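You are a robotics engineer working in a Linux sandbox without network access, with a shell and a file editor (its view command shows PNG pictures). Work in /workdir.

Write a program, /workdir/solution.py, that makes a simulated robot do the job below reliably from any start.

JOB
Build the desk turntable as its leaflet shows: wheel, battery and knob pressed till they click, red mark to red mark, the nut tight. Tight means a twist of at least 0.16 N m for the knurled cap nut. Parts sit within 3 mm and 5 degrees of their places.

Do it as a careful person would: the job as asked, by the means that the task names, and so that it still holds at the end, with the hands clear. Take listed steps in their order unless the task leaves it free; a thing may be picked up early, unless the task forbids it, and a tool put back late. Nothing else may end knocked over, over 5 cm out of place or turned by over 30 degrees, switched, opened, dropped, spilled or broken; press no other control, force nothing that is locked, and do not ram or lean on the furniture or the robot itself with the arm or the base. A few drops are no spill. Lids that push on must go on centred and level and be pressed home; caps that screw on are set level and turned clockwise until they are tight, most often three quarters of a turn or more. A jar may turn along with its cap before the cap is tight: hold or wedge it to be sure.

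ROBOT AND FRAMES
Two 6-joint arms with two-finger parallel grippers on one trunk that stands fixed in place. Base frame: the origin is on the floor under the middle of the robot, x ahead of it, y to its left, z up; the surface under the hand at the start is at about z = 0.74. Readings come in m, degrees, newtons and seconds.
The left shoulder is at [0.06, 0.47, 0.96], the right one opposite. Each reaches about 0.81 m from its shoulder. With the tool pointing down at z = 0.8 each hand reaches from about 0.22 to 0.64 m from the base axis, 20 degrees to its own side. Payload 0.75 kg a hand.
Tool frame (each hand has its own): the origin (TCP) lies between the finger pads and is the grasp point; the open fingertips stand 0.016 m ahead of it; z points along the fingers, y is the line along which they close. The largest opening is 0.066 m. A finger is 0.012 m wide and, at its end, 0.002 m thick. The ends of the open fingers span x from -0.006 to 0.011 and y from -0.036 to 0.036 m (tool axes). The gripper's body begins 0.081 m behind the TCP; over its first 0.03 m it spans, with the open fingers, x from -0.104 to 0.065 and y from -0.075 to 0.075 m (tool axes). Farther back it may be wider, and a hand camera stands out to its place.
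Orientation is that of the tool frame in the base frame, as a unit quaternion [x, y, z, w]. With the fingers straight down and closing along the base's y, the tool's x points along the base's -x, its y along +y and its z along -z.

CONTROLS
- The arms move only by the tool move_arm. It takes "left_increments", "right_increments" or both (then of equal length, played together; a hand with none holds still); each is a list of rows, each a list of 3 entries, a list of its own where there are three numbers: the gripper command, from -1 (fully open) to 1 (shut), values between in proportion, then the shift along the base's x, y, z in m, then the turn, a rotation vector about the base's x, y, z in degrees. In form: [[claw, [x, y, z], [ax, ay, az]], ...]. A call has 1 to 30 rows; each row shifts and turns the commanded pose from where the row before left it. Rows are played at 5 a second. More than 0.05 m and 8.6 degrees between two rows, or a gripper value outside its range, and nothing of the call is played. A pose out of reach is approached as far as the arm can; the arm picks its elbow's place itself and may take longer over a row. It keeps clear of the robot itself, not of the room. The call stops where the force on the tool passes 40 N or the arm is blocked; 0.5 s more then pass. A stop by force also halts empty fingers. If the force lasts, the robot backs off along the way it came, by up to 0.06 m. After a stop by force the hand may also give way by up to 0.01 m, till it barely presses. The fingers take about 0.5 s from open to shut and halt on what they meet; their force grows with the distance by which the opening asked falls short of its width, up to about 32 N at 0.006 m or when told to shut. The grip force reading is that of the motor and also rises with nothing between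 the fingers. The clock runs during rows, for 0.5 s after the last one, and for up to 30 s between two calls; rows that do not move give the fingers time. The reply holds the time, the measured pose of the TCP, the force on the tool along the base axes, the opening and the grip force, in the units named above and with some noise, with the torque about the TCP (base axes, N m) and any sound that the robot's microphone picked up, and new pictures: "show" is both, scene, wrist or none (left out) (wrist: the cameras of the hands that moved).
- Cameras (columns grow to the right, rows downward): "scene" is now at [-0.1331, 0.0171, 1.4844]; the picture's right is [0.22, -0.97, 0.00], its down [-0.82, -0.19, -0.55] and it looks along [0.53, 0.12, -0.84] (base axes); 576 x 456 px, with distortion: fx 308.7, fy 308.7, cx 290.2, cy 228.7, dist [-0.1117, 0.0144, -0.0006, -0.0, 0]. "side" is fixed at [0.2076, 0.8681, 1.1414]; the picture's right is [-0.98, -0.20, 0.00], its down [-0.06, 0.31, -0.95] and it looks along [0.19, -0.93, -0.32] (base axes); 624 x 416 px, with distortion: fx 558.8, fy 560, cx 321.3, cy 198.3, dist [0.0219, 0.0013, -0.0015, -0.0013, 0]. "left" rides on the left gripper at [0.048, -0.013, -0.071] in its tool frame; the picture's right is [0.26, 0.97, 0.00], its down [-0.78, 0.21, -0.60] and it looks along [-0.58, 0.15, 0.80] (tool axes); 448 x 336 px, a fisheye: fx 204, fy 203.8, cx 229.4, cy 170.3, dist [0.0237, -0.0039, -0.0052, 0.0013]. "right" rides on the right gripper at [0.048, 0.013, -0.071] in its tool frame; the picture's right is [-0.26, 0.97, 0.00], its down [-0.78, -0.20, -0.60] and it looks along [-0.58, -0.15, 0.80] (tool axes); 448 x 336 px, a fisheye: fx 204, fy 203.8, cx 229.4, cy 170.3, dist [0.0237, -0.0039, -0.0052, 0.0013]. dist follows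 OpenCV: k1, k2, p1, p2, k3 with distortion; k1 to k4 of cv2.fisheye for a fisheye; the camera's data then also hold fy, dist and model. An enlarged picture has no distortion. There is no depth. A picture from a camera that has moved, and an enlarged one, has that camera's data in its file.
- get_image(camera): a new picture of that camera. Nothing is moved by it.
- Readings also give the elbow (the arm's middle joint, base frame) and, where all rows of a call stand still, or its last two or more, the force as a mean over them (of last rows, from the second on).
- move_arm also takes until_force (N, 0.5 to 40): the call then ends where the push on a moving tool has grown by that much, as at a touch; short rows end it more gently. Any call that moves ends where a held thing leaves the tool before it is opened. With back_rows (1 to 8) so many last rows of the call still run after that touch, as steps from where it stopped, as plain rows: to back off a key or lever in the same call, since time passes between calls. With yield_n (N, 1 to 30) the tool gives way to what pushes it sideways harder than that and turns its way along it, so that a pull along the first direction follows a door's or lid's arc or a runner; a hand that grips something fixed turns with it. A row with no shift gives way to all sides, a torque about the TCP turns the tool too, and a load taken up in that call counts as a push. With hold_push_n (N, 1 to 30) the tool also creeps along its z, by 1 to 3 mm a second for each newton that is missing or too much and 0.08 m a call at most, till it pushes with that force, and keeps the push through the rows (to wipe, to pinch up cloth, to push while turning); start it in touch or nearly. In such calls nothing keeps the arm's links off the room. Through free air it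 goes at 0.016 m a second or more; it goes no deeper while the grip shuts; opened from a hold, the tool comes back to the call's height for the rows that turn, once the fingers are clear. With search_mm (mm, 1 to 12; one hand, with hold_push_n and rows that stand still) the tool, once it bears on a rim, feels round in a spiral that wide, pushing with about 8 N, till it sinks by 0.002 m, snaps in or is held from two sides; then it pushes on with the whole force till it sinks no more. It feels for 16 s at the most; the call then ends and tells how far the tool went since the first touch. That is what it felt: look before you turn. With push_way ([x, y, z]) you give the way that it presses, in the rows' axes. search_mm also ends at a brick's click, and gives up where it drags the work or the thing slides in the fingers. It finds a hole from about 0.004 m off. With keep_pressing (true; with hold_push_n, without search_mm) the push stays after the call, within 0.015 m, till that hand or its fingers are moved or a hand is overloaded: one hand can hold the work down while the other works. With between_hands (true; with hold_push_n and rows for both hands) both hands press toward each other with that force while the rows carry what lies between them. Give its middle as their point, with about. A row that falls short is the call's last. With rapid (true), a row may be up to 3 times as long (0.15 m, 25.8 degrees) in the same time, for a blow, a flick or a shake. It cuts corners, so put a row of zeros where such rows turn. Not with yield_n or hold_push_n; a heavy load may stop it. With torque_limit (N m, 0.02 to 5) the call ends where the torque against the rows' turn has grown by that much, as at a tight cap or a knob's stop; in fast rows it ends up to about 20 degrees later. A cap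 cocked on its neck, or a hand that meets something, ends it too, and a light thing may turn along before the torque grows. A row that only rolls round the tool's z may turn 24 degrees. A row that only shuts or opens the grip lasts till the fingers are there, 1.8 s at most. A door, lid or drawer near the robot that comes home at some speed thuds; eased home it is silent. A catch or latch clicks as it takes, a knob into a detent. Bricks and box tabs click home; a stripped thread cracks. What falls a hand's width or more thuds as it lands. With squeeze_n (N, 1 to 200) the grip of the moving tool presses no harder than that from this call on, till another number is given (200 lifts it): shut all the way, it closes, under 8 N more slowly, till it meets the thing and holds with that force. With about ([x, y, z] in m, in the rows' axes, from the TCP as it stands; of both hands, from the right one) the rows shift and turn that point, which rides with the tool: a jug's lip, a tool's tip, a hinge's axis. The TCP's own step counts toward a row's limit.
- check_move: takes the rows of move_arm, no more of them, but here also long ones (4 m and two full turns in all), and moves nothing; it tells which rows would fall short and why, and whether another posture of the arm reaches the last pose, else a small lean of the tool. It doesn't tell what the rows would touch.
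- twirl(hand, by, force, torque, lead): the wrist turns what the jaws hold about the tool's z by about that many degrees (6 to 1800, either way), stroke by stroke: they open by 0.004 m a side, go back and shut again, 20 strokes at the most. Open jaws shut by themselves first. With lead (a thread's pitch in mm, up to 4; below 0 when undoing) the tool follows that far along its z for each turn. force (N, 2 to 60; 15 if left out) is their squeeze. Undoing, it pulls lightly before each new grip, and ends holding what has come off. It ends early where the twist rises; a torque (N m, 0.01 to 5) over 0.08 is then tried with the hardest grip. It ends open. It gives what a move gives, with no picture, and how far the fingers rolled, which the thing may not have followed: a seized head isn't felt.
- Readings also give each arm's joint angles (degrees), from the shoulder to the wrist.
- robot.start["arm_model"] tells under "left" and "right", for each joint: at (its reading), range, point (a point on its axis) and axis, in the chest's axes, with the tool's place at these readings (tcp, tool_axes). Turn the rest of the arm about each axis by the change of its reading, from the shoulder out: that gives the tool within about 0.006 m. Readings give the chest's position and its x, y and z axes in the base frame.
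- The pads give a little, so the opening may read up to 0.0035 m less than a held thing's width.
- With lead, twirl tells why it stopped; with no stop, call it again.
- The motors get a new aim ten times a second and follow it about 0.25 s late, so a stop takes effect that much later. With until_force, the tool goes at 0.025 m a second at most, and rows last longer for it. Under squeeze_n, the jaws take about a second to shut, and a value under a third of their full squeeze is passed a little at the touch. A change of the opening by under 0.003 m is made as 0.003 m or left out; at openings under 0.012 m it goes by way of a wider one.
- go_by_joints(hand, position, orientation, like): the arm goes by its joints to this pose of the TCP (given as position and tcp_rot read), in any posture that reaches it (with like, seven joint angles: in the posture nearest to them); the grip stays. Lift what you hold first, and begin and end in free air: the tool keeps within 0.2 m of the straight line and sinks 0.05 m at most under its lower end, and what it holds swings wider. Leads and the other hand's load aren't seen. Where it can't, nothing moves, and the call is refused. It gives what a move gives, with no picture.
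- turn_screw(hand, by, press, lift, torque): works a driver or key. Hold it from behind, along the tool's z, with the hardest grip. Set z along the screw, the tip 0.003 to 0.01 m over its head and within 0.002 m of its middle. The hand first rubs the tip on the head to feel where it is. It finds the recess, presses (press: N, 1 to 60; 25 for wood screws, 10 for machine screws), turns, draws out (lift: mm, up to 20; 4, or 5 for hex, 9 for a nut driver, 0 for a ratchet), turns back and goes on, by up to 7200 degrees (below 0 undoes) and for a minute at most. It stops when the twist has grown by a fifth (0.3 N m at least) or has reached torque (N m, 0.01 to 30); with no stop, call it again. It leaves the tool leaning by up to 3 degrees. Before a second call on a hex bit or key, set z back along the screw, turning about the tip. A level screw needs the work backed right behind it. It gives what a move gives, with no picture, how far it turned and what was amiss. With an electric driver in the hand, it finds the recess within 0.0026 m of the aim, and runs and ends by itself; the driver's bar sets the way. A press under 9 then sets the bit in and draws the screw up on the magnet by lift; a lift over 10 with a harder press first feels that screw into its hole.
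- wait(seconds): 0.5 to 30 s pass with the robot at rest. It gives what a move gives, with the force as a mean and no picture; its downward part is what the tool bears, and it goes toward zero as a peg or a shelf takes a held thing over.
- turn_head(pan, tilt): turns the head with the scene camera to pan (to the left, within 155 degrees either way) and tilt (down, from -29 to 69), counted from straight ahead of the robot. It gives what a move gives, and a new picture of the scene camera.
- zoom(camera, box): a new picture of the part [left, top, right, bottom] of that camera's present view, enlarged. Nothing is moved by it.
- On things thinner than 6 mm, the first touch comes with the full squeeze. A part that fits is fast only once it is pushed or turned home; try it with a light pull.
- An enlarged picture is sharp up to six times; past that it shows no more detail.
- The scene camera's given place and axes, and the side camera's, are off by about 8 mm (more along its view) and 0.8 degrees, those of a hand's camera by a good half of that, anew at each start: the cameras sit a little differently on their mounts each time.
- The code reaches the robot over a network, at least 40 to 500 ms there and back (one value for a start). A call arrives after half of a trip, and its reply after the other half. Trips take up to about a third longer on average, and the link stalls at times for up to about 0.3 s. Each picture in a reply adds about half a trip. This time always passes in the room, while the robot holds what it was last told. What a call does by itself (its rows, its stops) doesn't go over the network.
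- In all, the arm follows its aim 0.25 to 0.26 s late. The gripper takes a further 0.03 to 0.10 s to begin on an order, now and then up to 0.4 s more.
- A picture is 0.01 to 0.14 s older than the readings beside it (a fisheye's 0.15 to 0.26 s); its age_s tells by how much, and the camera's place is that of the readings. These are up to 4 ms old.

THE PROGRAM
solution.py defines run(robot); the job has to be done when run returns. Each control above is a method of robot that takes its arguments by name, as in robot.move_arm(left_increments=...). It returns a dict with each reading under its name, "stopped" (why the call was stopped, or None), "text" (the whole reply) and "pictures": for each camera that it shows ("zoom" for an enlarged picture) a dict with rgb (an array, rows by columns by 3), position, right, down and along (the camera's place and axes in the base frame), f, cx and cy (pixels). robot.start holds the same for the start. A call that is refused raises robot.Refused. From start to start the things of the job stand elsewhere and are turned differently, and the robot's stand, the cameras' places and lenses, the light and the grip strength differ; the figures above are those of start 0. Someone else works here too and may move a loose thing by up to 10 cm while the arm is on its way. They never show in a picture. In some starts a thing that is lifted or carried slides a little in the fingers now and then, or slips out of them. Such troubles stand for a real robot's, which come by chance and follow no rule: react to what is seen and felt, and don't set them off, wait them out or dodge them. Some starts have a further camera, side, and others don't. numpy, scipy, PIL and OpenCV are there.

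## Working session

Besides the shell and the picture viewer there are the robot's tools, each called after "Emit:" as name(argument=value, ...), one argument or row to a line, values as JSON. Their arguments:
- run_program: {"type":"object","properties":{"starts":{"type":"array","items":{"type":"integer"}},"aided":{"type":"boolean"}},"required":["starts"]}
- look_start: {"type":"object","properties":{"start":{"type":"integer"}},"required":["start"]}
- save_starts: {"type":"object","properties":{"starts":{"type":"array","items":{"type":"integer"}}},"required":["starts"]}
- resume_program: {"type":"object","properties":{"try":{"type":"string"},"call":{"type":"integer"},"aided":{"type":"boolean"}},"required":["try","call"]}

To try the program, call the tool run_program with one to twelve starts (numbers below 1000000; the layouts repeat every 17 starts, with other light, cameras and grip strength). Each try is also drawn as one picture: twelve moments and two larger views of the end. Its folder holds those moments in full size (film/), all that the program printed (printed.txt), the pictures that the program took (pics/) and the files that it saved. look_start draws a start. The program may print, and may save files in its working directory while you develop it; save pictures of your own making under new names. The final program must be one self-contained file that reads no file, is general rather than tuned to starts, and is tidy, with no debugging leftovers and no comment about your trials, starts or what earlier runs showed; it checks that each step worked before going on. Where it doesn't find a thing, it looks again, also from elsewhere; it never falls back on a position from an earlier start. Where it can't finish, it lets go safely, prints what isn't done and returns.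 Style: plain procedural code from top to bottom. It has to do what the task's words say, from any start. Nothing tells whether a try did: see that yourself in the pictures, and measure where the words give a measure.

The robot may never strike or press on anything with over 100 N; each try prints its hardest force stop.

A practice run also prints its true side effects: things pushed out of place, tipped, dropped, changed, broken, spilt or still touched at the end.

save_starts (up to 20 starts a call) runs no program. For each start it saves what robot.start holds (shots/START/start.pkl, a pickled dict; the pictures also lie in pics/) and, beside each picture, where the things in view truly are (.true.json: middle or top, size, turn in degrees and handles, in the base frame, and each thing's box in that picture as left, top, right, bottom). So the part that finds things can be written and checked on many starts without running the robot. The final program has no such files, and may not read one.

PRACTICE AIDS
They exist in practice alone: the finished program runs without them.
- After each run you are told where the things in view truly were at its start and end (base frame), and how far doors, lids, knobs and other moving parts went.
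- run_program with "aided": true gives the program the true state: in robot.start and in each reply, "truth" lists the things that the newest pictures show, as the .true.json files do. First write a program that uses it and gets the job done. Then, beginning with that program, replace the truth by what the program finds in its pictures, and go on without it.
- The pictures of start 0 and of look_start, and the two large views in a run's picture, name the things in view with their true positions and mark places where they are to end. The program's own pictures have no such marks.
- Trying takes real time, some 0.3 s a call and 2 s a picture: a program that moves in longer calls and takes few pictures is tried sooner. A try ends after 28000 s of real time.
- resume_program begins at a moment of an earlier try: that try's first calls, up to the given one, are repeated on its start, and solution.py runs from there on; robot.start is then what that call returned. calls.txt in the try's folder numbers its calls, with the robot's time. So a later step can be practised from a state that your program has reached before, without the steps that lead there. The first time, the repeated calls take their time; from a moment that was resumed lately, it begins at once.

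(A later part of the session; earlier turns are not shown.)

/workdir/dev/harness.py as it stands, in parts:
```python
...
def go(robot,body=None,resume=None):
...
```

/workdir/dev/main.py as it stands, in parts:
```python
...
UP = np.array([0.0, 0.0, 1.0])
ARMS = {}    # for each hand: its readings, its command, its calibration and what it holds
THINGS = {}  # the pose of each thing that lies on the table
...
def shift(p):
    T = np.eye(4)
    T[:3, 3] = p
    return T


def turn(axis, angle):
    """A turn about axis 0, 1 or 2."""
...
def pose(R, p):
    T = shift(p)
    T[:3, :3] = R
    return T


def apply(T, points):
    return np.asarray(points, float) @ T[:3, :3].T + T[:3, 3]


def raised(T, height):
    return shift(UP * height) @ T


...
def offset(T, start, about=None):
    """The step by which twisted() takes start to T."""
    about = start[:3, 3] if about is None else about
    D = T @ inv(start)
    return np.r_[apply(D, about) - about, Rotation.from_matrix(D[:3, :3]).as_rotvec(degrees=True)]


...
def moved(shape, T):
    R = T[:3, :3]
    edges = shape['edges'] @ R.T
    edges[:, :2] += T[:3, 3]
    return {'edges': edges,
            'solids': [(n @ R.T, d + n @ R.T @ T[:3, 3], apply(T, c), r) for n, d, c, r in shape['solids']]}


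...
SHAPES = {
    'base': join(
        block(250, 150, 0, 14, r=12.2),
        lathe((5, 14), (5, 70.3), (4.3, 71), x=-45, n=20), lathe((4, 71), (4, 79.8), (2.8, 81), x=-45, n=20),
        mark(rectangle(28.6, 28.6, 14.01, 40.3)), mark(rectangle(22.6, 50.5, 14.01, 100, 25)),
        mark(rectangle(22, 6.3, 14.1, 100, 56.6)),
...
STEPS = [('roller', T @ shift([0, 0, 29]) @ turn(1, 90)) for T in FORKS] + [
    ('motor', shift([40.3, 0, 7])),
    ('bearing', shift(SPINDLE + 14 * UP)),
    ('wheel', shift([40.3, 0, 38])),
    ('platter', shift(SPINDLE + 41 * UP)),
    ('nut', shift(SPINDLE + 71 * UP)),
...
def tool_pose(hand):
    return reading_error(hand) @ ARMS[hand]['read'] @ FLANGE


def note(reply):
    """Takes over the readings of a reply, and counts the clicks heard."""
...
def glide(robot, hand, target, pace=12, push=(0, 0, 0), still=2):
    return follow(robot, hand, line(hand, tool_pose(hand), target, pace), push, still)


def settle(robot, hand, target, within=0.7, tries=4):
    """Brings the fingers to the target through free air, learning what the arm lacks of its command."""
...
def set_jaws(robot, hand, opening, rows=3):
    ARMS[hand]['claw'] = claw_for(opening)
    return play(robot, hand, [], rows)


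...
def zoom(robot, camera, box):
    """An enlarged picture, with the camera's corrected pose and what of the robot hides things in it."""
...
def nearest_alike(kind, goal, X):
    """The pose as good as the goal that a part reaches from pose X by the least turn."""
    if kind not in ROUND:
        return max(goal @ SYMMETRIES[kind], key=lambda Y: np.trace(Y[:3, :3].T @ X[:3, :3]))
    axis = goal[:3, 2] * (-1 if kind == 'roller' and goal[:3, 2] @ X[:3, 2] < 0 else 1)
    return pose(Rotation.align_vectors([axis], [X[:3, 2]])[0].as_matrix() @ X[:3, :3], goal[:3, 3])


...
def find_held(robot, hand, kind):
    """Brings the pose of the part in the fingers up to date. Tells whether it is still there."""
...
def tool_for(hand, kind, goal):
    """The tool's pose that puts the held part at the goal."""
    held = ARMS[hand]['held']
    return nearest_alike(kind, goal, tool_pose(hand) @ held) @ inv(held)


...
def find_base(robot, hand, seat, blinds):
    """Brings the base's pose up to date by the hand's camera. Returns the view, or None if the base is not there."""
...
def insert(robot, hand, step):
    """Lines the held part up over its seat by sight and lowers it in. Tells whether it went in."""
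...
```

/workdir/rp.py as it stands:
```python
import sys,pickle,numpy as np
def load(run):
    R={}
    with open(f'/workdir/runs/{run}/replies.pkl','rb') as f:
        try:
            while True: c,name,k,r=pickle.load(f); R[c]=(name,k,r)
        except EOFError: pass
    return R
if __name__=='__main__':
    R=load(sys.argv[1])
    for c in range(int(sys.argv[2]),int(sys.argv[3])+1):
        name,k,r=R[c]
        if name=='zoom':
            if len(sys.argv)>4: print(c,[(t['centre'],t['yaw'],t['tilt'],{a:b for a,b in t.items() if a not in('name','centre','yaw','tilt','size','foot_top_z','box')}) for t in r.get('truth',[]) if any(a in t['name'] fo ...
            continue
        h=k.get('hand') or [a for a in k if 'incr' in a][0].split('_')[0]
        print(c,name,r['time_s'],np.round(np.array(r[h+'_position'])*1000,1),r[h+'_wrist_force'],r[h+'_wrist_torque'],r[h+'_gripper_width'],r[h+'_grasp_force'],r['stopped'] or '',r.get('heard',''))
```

```bash
cd /workdir && python3 - <<'E'
import cv2,glob,numpy as np
for run in ('010_start12','010_start9'):
  fs=sorted(glob.glob(f'runs/{run}/pics/*_zoom.png'))[:15]
  for f in [f'runs/{run}/pics/003_scene.png']+fs:
    im=cv2.imread(f)[...,::-1].astype(float); m=(im[...,2]>im[...,0]+12)&(im[...,0]>100)
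    print(f[-13:],im.mean().round(),np.median(im).round(),np.median(im[m],0),m.mean().round(2))
E
./mo 4 0.7 $(ls runs/010_start12/pics/*_zoom.png | head -14) runs/010_start12/pics/003_scene.png
```

```text
003_scene.png 167.0 198.0 [189. 213. 236.] 0.16
/004_zoom.png 188.0 213.0 [196. 221. 244.] 0.39
/005_zoom.png 185.0 214.0 [213. 239. 253.] 0.67
/006_zoom.png 176.0 182.0 [173. 197. 218.] 0.69
/007_zoom.png 201.0 229.0 [224. 249. 255.] 0.69
/008_zoom.png 215.0 223.0 [210. 236. 252.] 0.65
/009_zoom.png 212.0 228.0 [217. 243. 254.] 0.87
/010_zoom.png 188.0 217.0 [217. 242. 254.] 0.68
/011_zoom.png 216.0 224.0 [218. 243. 253.] 0.93
/013_zoom.png 195.0 208.0 [193. 219. 243.] 0.79
/014_zoom.png 223.0 247.0 [216. 242. 254.] 0.54
/015_zoom.png 215.0 233.0 [219. 244. 254.] 0.9
/016_zoom.png 228.0 246.0 [219. 244. 254.] 0.64
/017_zoom.png 225.0 245.0 [214. 240. 253.] 0.46
/018_zoom.png 231.0 252.0 [218. 244. 254.] 0.42
/020_zoom.png 219.0 232.0 [220. 245. 254.] 0.89
003_scene.png 154.0 177.0 [223. 234. 246.] 0.43
/004_zoom.png 168.0 184.0 [162. 187. 213.] 0.41
/005_zoom.png 170.0 186.0 [183. 214. 244.] 0.65
/006_zoom.png 164.0 164.0 [153. 175. 201.] 0.74
/007_zoom.png 187.0 210.0 [192. 223. 252.] 0.71
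/008_zoom.png 199.0 203.0 [185. 208. 235.] 0.78
/009_zoom.png 197.0 199.0 [187. 217. 248.] 0.86
/010_zoom.png 202.0 215.0 [188. 218. 249.] 0.85
/011_zoom.png 167.0 193.0 [177. 206. 233.] 0.39
/013_zoom.png 206.0 218.0 [190. 220. 251.] 0.84
/014_zoom.png 208.0 221.0 [184. 210. 238.] 0.59
/015_zoom.png 191.0 196.0 [180. 208. 236.] 0.88
/016_zoom.png 211.0 222.0 [186. 210. 239.] 0.56
/017_zoom.png 191.0 197.0 [182. 212. 241.] 0.87
/019_zoom.png 199.0 197.0 [183. 214. 244.] 0.91
/020_zoom.png 174.0 193.0 [186. 216. 246.] 0.71
```

View /workdir/v/a.png

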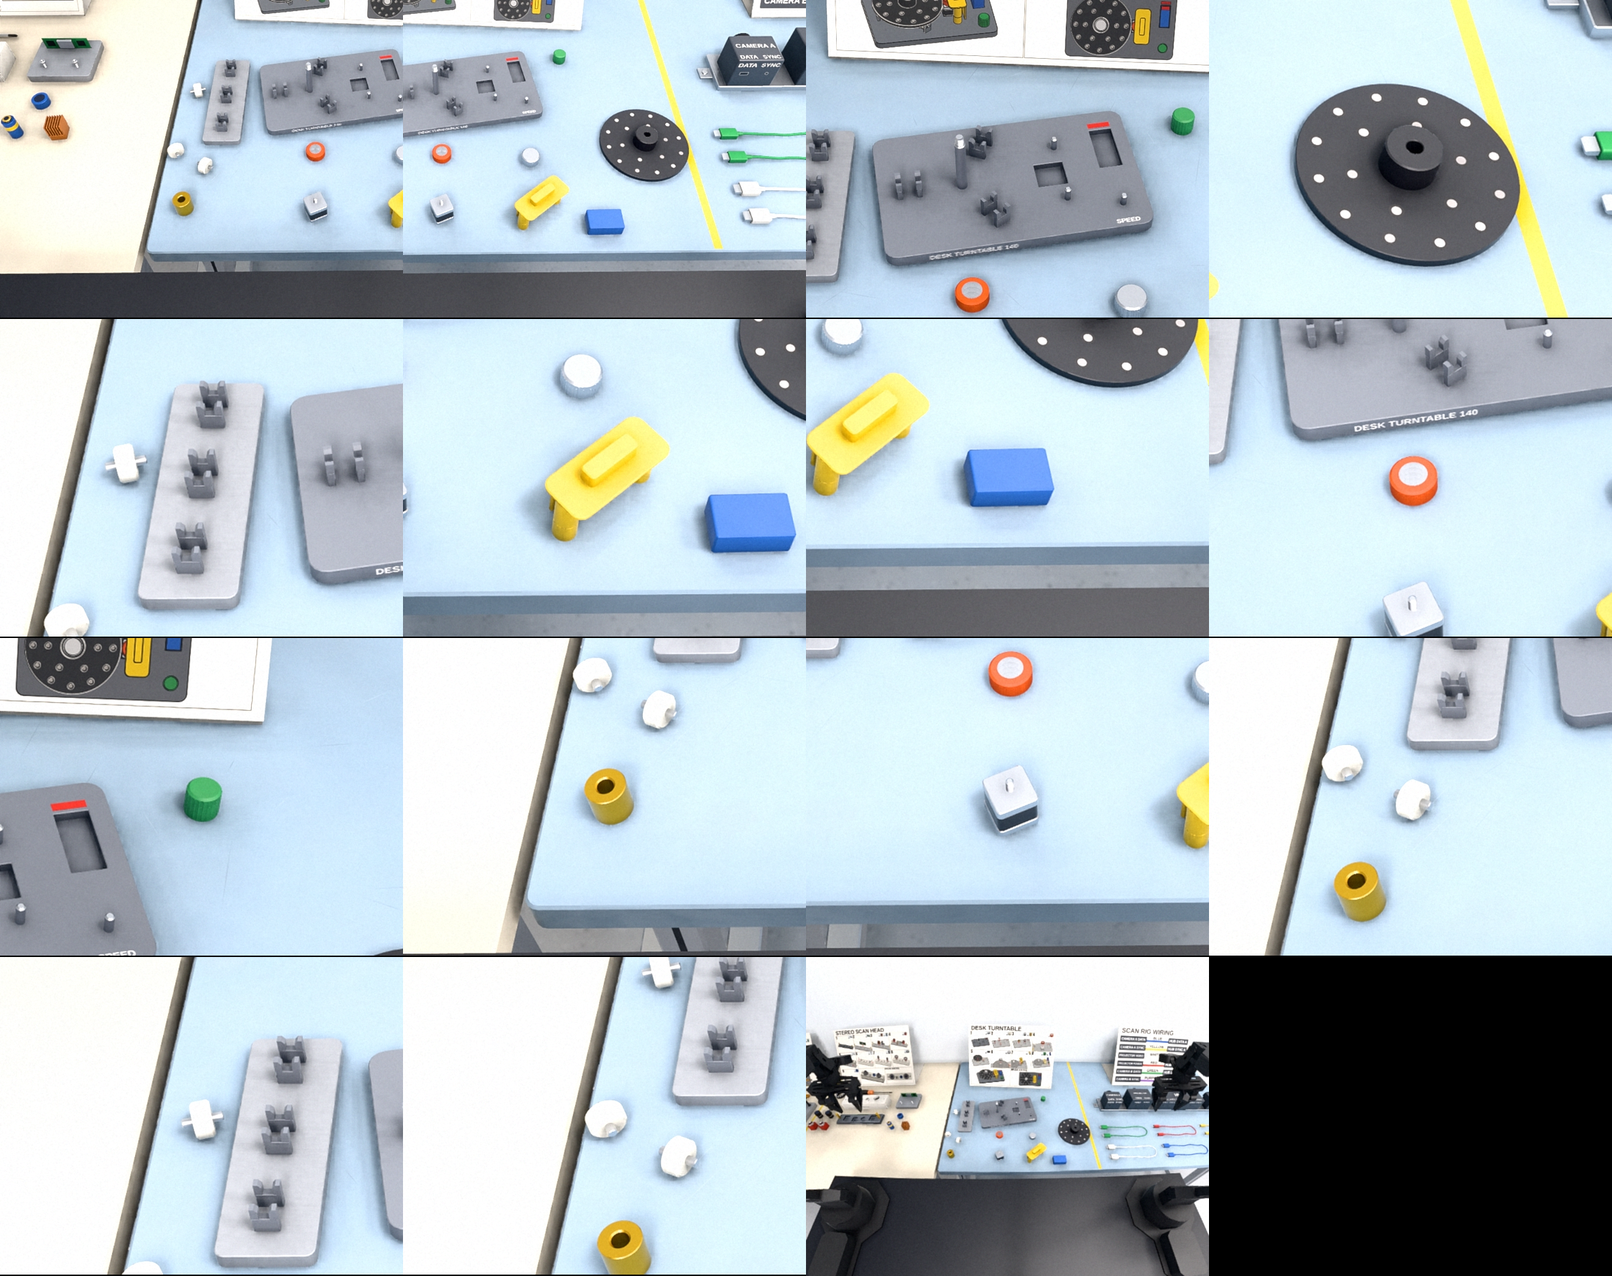

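```bash
cd /workdir && python3 rp.py 010_start9 387 436 "turntable base" nut | grep -v move_arm | cut -c1-150; ./lg 010_start9 386 402 glide
```

```text
387 [([0.373, -0.094, 0.781], -76.0, 0, {}), ([0.362, -0.051, 0.843], 14.0, 1, {})]
388 [([0.373, -0.094, 0.781], -76.0, 0, {}), ([0.362, -0.051, 0.843], 14.0, 1, {})]
393 [([0.371, -0.096, 0.781], -75.0, 0, {}), ([0.362, -0.051, 0.837], 16.0, 1, {})]
394 [([0.371, -0.096, 0.781], -75.0, 0, {}), ([0.362, -0.051, 0.837], 16.0, 1, {})]
401 [([0.371, -0.097, 0.781], -75.0, 0, {}), ([0.361, -0.053, 0.836], 19.0, 1, {})]
402 [([0.371, -0.097, 0.781], -75.0, 0, {}), ([0.361, -0.052, 0.836], 19.0, 1, {})]
411 [([0.37, -0.097, 0.781], -74.0, 0, {}), ([0.36, -0.053, 0.839], 21.0, 1, {})]
412 [([0.37, -0.097, 0.781], -74.0, 0, {}), ([0.36, -0.053, 0.839], 21.0, 1, {})]
421 [([0.369, -0.098, 0.781], -74.0, 0, {}), ([0.358, -0.054, 0.837], 25.0, 1, {})]
422 [([0.369, -0.098, 0.781], -74.0, 0, {}), ([0.359, -0.054, 0.837], 25.0, 1, {})]
429 [([0.368, -0.1, 0.781], -73.0, 0, {}), ([0.357, -0.056, 0.838], 26.0, 1, {})]
430 [([0.368, -0.1, 0.781], -73.0, 0, {}), ([0.357, -0.056, 0.838], 26.0, 1, {})]
389 = glide err[ 0.3 -0.2 -1.6 0. -0.1 0. ] F[0.4 1.3 1.6]
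390 = glide err[ 0.4 0.2 0.8 -0.1 -0.1 0. ] F[-1.3 -3.1 -3.6]
391 = glide err[-1. -0.3 4.9 -0. 0. -0. ] F[-1.3 1.4 12.3]
392 = glide err[-1.4 -1. -1.2 -0. 0. 0. ] F[-0.5 -0.9 -4.5]
395 = glide err[-1.1 1.1 1.3 0.1 -0.1 0.1] F[-5.4 -5.7 0.5]
396 = glide err[-1.4 0.1 -0.1 0.1 -0.1 0.1] F[1.5 1.9 1.6]
397 = glide err[-0.9 -0.4 -0.6 0. 0. 0.1] F[-4.7 -5.6 0.2]
398 = glide err[-0.1 0.2 0.8 0. 0. 0. ] F[-4.4 -5.6 0.2]
399 = glide err[-1.3 0. 4.8 0. 0.3 -0. ] F[-2.7 -3.1 15.4]
400 = glide err[ 0.2 0.2 -2.3 -0.1 0.4 -0.1] F[ 0.1 -0.8 -3.3]
```

```bash
cd /workdir && cat >> dev/harness.py <<'E'
def truth(robot,cam,*names):
    r=robot.zoom(camera=cam,box=[60,30,390,300])
    return [(t['name'][-5:],[round(1000*c) for c in t['centre']],t['yaw'],t['tilt'],*[{a:b} for a,b in t.items() if a not in('name','centre','yaw','tilt','size','foot_top_z','box')]) for t in r.get('truth',[]) if any(n in t['name'] for n in names)]
E
cat > solution.py <<'E'
import sys; sys.path.insert(0,'/workdir/dev')
import harness as H
from main import *
import main as M
def body(robot):
    hand='right'; kind,seat=STEPS[7]; arm=ARMS[hand]
    M.find_held(robot,hand,kind); M.find_base(robot,hand,seat,moved(SHAPES[kind],tool_pose(hand)@arm['held'])['solids'])
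    target=tool_for(hand,kind,THINGS['base']@seat)
    M.settle(robot,hand,raised(target,12.5),within=0.6,tries=6)
    M.glide(robot,hand,raised(target,7.5),pace=2,push=-1*UP)
    print(H.truth(robot,hand,'nut','base'))
    for k in range(7):
        r=note(robot.twirl(hand=hand,by=360,force=15,torque=0.2,lead=1.25))
        print(r['time_s'],r['stopped'],{a:b for a,b in r.items() if not a.startswith(('left','right_','right joints','chest','head','text','truth','pictures','time','stopped'))},offset(tool_pose(hand),target),r['right_gripper_width'],r['right_joint angles'][-1])
        print(H.truth(robot,hand,'nut','base'))
def run(robot):
    H.go(robot,body,resume=('010_start9',386))
E
```

```text
(no output)
```

Emit:
resume_program(
  try="010_start9",
  call=386,
  aided=true,
)

```text
start 9: the program ran to its end; ended at 952 s after 23 calls; force stops 0; side effects: tt nut is still touched; picture: runs/011_start9/film.png
truly, at the start (base frame, m): turntable base middle [0.484, -0.009, 0.781], turned -81.0 degrees; roller middle [0.325, -0.019, 0.752], turned -98.0 degrees; roller middle [0.51, 0.236, 0.752], turned 71.0 degrees; roller middle [0.296, 0.061, 0.752], turned 167.0 degrees; brass bearing middle [0.337, 0.227, 0.754], turned -109.0 degrees; stepper motor middle [0.303, 0.132, 0.76], turned 114.0 degrees; dotted platter middle [0.498, -0.281, 0.755], turned -9.0 degrees; wheel guard middle [0.328, -0.12, 0.768], turned -80.0 degrees; drive wheel middle [0.262, 0.234, 0.747], turned -52.0 degrees; knurled cap nut middle [0.267, 0.011, 0.748], turned -41.0 degrees; battery pack middle [0.316, -0.183, 0.751], turned -106.0 degrees; speed knob middle [0.317, -0.25, 0.75], turned -159.0 degrees; roller holder middle [0.473, 0.185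, 0.756], turned -90.0 degrees; white plug middle [0.296, -0.429, 0.746], turned 0.0 degrees; white plug middle [0.25, -0.429, 0.746], turned 0.0 degrees; green plug middle [0.355, -0.429, 0.745], turned 0.0 degrees
truly, at the end (base frame, m): turntable base middle [0.373, -0.093, 0.781], turned -76.0 degrees; roller middle [0.351, 0.0, 0.77], turned -77.0 degrees; roller middle [0.327, -0.083, 0.77], turned 43.0 degrees; roller middle [0.411, -0.063, 0.77], turned 164.0 degrees; brass bearing middle [0.363, -0.049, 0.769], turned -76.0 degrees; stepper motor middle [0.383, -0.132, 0.768], turned -166.0 degrees; dotted platter middle [0.362, -0.049, 0.797], turned 112.0 degrees; wheel guard middle [0.603, -0.193, 0.768], turned -59.0 degrees; drive wheel middle [0.383, -0.132, 0.786], turned -74.0 degrees; knurled cap nut middle [0.363, -0.049, 0.826], turned 90.0 degrees; battery pack middle [0.375, -0.298, 0.751], turned -120.0 degrees; speed knob middle [0.317, -0.25, 0.75], turned -159.0 degrees; roller holder middle [0.473, 0.185, 0.756], turned -90.0 degrees; laser module middle [0.408, 0.52, 0.761], turned -90.0 degrees; copper heat sink middle [0.408, 0.45, 0.757], turned -84.0 degrees; laser window middle [0.473, 0.5, 0.747], turned -90.0 degrees
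[(' base', [373, -94, 781], -76.0, 0), ('p nut', [362, -51, 828], 16.0, 0)]
779.9 None {'fingers rolled': 332.0, 'strokes': 7} [   1.7    2.1   -3.9   -2.     0.1 -167.7] 0.066 173.3
[(' base', [375, -93, 781], -77.0, 0), ('p nut', [364, -49, 827], 61.0, 0)]
815.5 None {'fingers rolled': 360.0, 'strokes': 3} [  -0.1    2.5   -5.6   -2.5    0.6 -140.7] 0.0415 146.1
[(' base', [375, -92, 781], -77.0, 0), ('p nut', [365, -48, 826], -89.0, 0)]
865.2 the arm has no room for the strokes {'fingers rolled': 256.0, 'strokes': 5} [   0.4    1.8   -3.2   -2.7   -0.4 -164.8] 0.0266 170.4
[(' base', [374, -92, 781], -77.0, 0), ('p nut', [364, -48, 826], -112.0, 0)]
917.6 None {'fingers rolled': 360.0, 'strokes': 6} [  -0.6    0.8   -7.4   -2.6    0.3 -123.3] 0.0415 128.8
[(' base', [374, -93, 781], -77.0, 0), ('p nut', [363, -49, 826], 94.0, 0)]
946.6 None {'fingers rolled': 360.0, 'strokes': 3} [  -0.5    2.3   -5.8   -2.6    0.3 -122.6] 0.0545 128.3
[(' base', [373, -93, 781], -77.0, 0), ('p nut', [363, -49, 826], 94.0, 0)]
948.9 the grip shut on nothing {'fingers rolled': 0.0, 'strokes': 0} [   0.4    3.9   -4.2   -2.2    0.5 -122.5] 0.0305 128.2
[(' base', [373, -93, 781], -76.0, 0), ('p nut', [363, -49, 826], 93.0, 0)]
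951.5 the jaws are shut, and hold nothing {'fingers rolled': 0.0, 'strokes': 0} [   0.1    4.4   -4.1   -2.2    0.5 -122.5] 0.03 128.3
[(' base', [373, -93, 781], -76.0, 0), ('p nut', [363, -49, 826], 91.0, 0)]
done 7 calls 409 t 951.5 real 262
```

```bash
cd /workdir; ls runs | tail -2
```

```text
010_start9
011_start9
```

```bash
cd /workdir
cat > solution.py <<'E'
import sys; sys.path.insert(0,'/workdir/dev')
import harness as H
from main import *
import main as M
def roll(robot,hand,angle,step=23,pre=0,post=0,**o):
    arm=ARMS[hand]; n=int(abs(angle)/step)+1; z=arm['command'][:3,2]; q0=arm['joints'][5]
    Z=[[arm['claw'],[0,0,0],[0,0,0]]]
    r=note(robot.move_arm(**{hand+'_increments':Z*pre+[[arm['claw'],[0,0,0],(z*angle/n).tolist()]]*n+Z*post},**o))
    arm['command']=arm['read'] if r['stopped'] else arm['command']@turn(2,angle)
    return r
def body(robot):
    hand='right'; kind,seat=STEPS[7]; arm=ARMS[hand]
    M.find_held(robot,hand,kind); M.find_base(robot,hand,seat,moved(SHAPES[kind],tool_pose(hand)@arm['held'])['solids'])
    target=tool_for(hand,kind,THINGS['base']@seat)
    M.settle(robot,hand,raised(target,12.5),within=0.6,tries=6)
    M.glide(robot,hand,raised(target,7.5),pace=2,push=-1*UP)
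    print(H.truth(robot,hand,'nut','base'),arm['joints'])
    def show(r): print(r['time_s'],r['stopped'],r.get('heard'),offset(tool_pose(hand),target)[:3],'w',r['right_gripper_width'],'q',r['right_joint angles'][-1],'T',r['right_wrist_torque'],'F',r['right_wrist_force'],H.truth(robot,hand,'nut','base'))
    for k in range(7):
        r=roll(robot,hand,150-arm['joints'][5],step=15,torque_limit=0.15); show(r)
        M.set_jaws(robot,hand,40,3)
        r=roll(robot,hand,-150-arm['joints'][5])
        T=tool_pose(hand); c=apply(THINGS['base'],[-45,0,78+10-0.8*k*0])
        goal=nearest_alike('nut',pose(np.diag([1,-1,-1.]),c),T)@shift([0,0,-11])
        M.settle(robot,hand,goal,within=1,tries=3)
        M.set_jaws(robot,hand,0,4)
def run(robot):
    H.go(robot,body,resume=('010_start9',386))
E
```

```text
(no output)
```

Emit:
resume_program(
  try="010_start9",
  call=386,
  aided=true,
)

```text
start 9: the program ran to its end; ended at 799 s after 53 calls; force stops 0; side effects: tt nut is still touched; picture: runs/012_start9/film.png
truly, at the start (base frame, m): turntable base middle [0.484, -0.009, 0.781], turned -81.0 degrees; roller middle [0.325, -0.019, 0.752], turned -98.0 degrees; roller middle [0.51, 0.236, 0.752], turned 71.0 degrees; roller middle [0.296, 0.061, 0.752], turned 167.0 degrees; brass bearing middle [0.337, 0.227, 0.754], turned -109.0 degrees; stepper motor middle [0.303, 0.132, 0.76], turned 114.0 degrees; dotted platter middle [0.498, -0.281, 0.755], turned -9.0 degrees; wheel guard middle [0.328, -0.12, 0.768], turned -80.0 degrees; drive wheel middle [0.262, 0.234, 0.747], turned -52.0 degrees; knurled cap nut middle [0.267, 0.011, 0.748], turned -41.0 degrees; battery pack middle [0.316, -0.183, 0.751], turned -106.0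 degrees; speed knob middle [0.317, -0.25, 0.75], turned -159.0 degrees; roller holder middle [0.473, 0.185, 0.756], turned -90.0 degrees; white plug middle [0.296, -0.429, 0.746], turned 0.0 degrees; white plug middle [0.25, -0.429, 0.746], turned 0.0 degrees; green plug middle [0.355, -0.429, 0.745], turned 0.0 degrees
truly, at the end (base frame, m): turntable base middle [0.372, -0.096, 0.781], turned -76.0 degrees; roller middle [0.348, -0.003, 0.77], turned -76.0 degrees; stepper motor middle [0.382, -0.135, 0.768], turned -166.0 degrees; dotted platter middle [0.361, -0.052, 0.797], turned 29.0 degrees; wheel guard middle [0.603, -0.193, 0.768], turned -59.0 degrees; drive wheel middle [0.382, -0.135, 0.786], turned -73.0 degrees; knurled cap nut middle [0.361, -0.052, 0.821], turned -114.0 degrees; battery pack middle [0.375, -0.298, 0.751], turned -120.0 degrees; speed knob middle [0.317, -0.25, 0.75], turned -159.0 degrees; roller holder middle [0.473, 0.185, 0.756], turned -90.0 degrees; laser module middle [0.408, 0.52, 0.761], turned -90.0 degrees; copper heat sink middle [0.408, 0.45, 0.757], turned -84.0 degrees; laser window middle [0.473, 0.5, 0.747], turned -90.0 degrees; turntable leaflet middle [0.748, -0.017, 0.873], turned -84.0 degrees; scan head chassis middle [0.458, 0.7, 0.763], turned -90.0 degrees; card and screw holder middle [0.568, 0.485, 0.748], turned -90.0 degrees
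[(' base', [373, -94, 781], -76.0, 0), ('p nut', [362, -51, 828], 16.0, 0)] [54.8 40.2 71.2 -2.2 68.6  6.1]
700.6 None None [-1.6 -1.7  7.3] w 0.0269 q 149.3 T [0.14, -0.13, 0.04] F [-5.4, -6.0, 10.0] [(' base', [373, -94, 781], -76.0, 0), ('p nut', [363, -51, 827], -127.0, 0)]
714.5 None None [-3.2 -1.5  8.8] w 0.0269 q 149.7 T [0.01, 0.01, 0.04] F [1.0, 0.6, -2.8] [(' base', [372, -95, 781], -75.0, 0), ('p nut', [361, -51, 827], -65.0, 0)]
731.5 None None [-2.1 -0.5  7. ] w 0.0266 q 149.5 T [-0.13, 0.2, 0.02] F [3.2, 3.0, -1.1] [(' base', [373, -96, 781], -76.0, 0), ('p nut', [362, -52, 826], -2.0, 0)]
745.2 None None [-2.4  0.   7.6] w 0.0266 q 149.2 T [-0.1, 0.17, 0.02] F [2.4, 3.2, 0.5] [(' base', [372, -95, 781], -76.0, 0), ('p nut', [362, -52, 824], 60.0, 0)]
760.3 None None [-2.7 -1.3  6.7] w 0.0266 q 149.5 T [-0.2, 0.15, 0.04] F [4.4, 6.2, -0.9] [(' base', [372, -95, 781], -76.0, 0), ('p nut', [361, -52, 823], 122.0, 0)]
774.8 None None [-2.5  0.2  6.1] w 0.0264 q 149.2 T [-0.14, 0.27, 0.01] F [0.5, 2.4, 2.7] [(' base', [372, -95, 781], -76.0, 0), ('p nut', [361, -52, 822], -177.0, 0)]
788.4 None None [-2.9 -0.6  9.1] w 0.0266 q 149.3 T [-0.1, -0.02, 0.05] F [1.6, 4.3, -1.0] [(' base', [372, -96, 781], -76.0, 0), ('p nut', [361, -53, 822], -115.0, 0)]
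done 7 calls 439 t 798.7 real 140
```

```bash
cd /workdir && ls -la src dev && wc -l src/*.py && cat build.sh && cat solution.py
```

```text
dev:
total 300
drwxr-xr-x 3 agent agent   4096 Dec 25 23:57 .
drwxr-xr-x 9 agent agent   4096 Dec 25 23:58 ..
drwxr-xr-x 2 agent agent   4096 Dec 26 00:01 __pycache__
-rw-r--r-- 1 agent agent 160537 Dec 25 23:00 base.pkl
-rw-r--r-- 1 agent agent   1159 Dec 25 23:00 data.py
-rw-r--r-- 1 agent agent   2051 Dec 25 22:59 fing.pkl
-rw-r--r-- 1 agent agent   8181 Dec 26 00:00 harness.py
-rw-r--r-- 1 agent agent   1881 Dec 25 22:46 kin.py
-rw-r--r-- 1 agent agent  64631 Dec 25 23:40 main.py
-rw-r--r-- 1 agent agent   2508 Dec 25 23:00 models.py
-rw-r--r-- 1 agent agent    962 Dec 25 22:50 ortho.py
-rw-r--r-- 1 agent agent   2548 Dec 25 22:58 parfit.py
-rw-r--r-- 1 agent agent   2311 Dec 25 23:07 parts0.py
-rw-r--r-- 1 agent agent    989 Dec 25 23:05 plot.py
-rw-r--r-- 1 agent agent    739 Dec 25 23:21 show.py
-rw-r--r-- 1 agent agent    299 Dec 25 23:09 truth.py
-rw-r--r-- 1 agent agent   7900 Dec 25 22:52 vis.py
-rw-r--r-- 1 agent agent   1634 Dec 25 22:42 x0.py
-rw-r--r-- 1 agent agent   2490 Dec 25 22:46 x1.py

src:
total 92
drwxr-xr-x 2 agent agent  4096 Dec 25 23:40 .
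drwxr-xr-x 9 agent agent  4096 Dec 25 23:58 ..
-rw-r--r-- 1 agent agent  6052 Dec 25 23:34 1_geometry.py
-rw-r--r-- 1 agent agent  5944 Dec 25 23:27 2_things.py
-rw-r--r-- 1 agent agent  7428 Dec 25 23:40 3_arms.py
-rw-r--r-- 1 agent agent  8472 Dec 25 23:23 4_seeing.py
-rw-r--r-- 1 agent agent 10627 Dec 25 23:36 5_finding.py
-rw-r--r-- 1 agent agent 10139 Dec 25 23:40 6_planning.py
-rw-r--r-- 1 agent agent  4120 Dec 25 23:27 7_calibrate.py
-rw-r--r-- 1 agent agent 10367 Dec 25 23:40 8_handling.py
-rw-r--r-- 1 agent agent  1482 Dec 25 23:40 9_run.py
  178 src/1_geometry.py
  123 src/2_things.py
  168 src/3_arms.py
  159 src/4_seeing.py
  217 src/5_finding.py
  192 src/6_planning.py
   83 src/7_calibrate.py
  227 src/8_handling.py
   39 src/9_run.py
 1386 total
#!/bin/sh
cd /workdir; cat src/[1-9]*.py > dev/main.py; python3 -m py_compile dev/main.py
import sys; sys.path.insert(0,'/workdir/dev')
import harness as H
from main import *
import main as M
def roll(robot,hand,angle,step=23,pre=0,post=0,**o):
    arm=ARMS[hand]; n=int(abs(angle)/step)+1; z=arm['command'][:3,2]; q0=arm['joints'][5]
    Z=[[arm['claw'],[0,0,0],[0,0,0]]]
    r=note(robot.move_arm(**{hand+'_increments':Z*pre+[[arm['claw'],[0,0,0],(z*angle/n).tolist()]]*n+Z*post},**o))
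    arm['command']=arm['read'] if r['stopped'] else arm['command']@turn(2,angle)
    return r
def body(robot):
    hand='right'; kind,seat=STEPS[7]; arm=ARMS[hand]
    M.find_held(robot,hand,kind); M.find_base(robot,hand,seat,moved(SHAPES[kind],tool_pose(hand)@arm['held'])['solids'])
    target=tool_for(hand,kind,THINGS['base']@seat)
    M.settle(robot,hand,raised(target,12.5),within=0.6,tries=6)
    M.glide(robot,hand,raised(target,7.5),pace=2,push=-1*UP)
    print(H.truth(robot,hand,'nut','base'),arm['joints'])
    def show(r): print(r['time_s'],r['stopped'],r.get('heard'),offset(tool_pose(hand),target)[:3],'w',r['right_gripper_width'],'q',r['right_joint angles'][-1],'T',r['right_wrist_torque'],'F',r['right_wrist_force'],H.truth(robot,hand,'nut','base'))
    for k in range(7):
        r=roll(robot,hand,150-arm['joints'][5],step=15,torque_limit=0.15); show(r)
        M.set_jaws(robot,hand,40,3)
        r=roll(robot,hand,-150-arm['joints'][5])
        T=tool_pose(hand); c=apply(THINGS['base'],[-45,0,78+10-0.8*k*0])
        goal=nearest_alike('nut',pose(np.diag([1,-1,-1.]),c),T)@shift([0,0,-11])
        M.settle(robot,hand,goal,within=1,tries=3)
        M.set_jaws(robot,hand,0,4)
def run(robot):
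    H.go(robot,body,resume=('010_start9',386))
```

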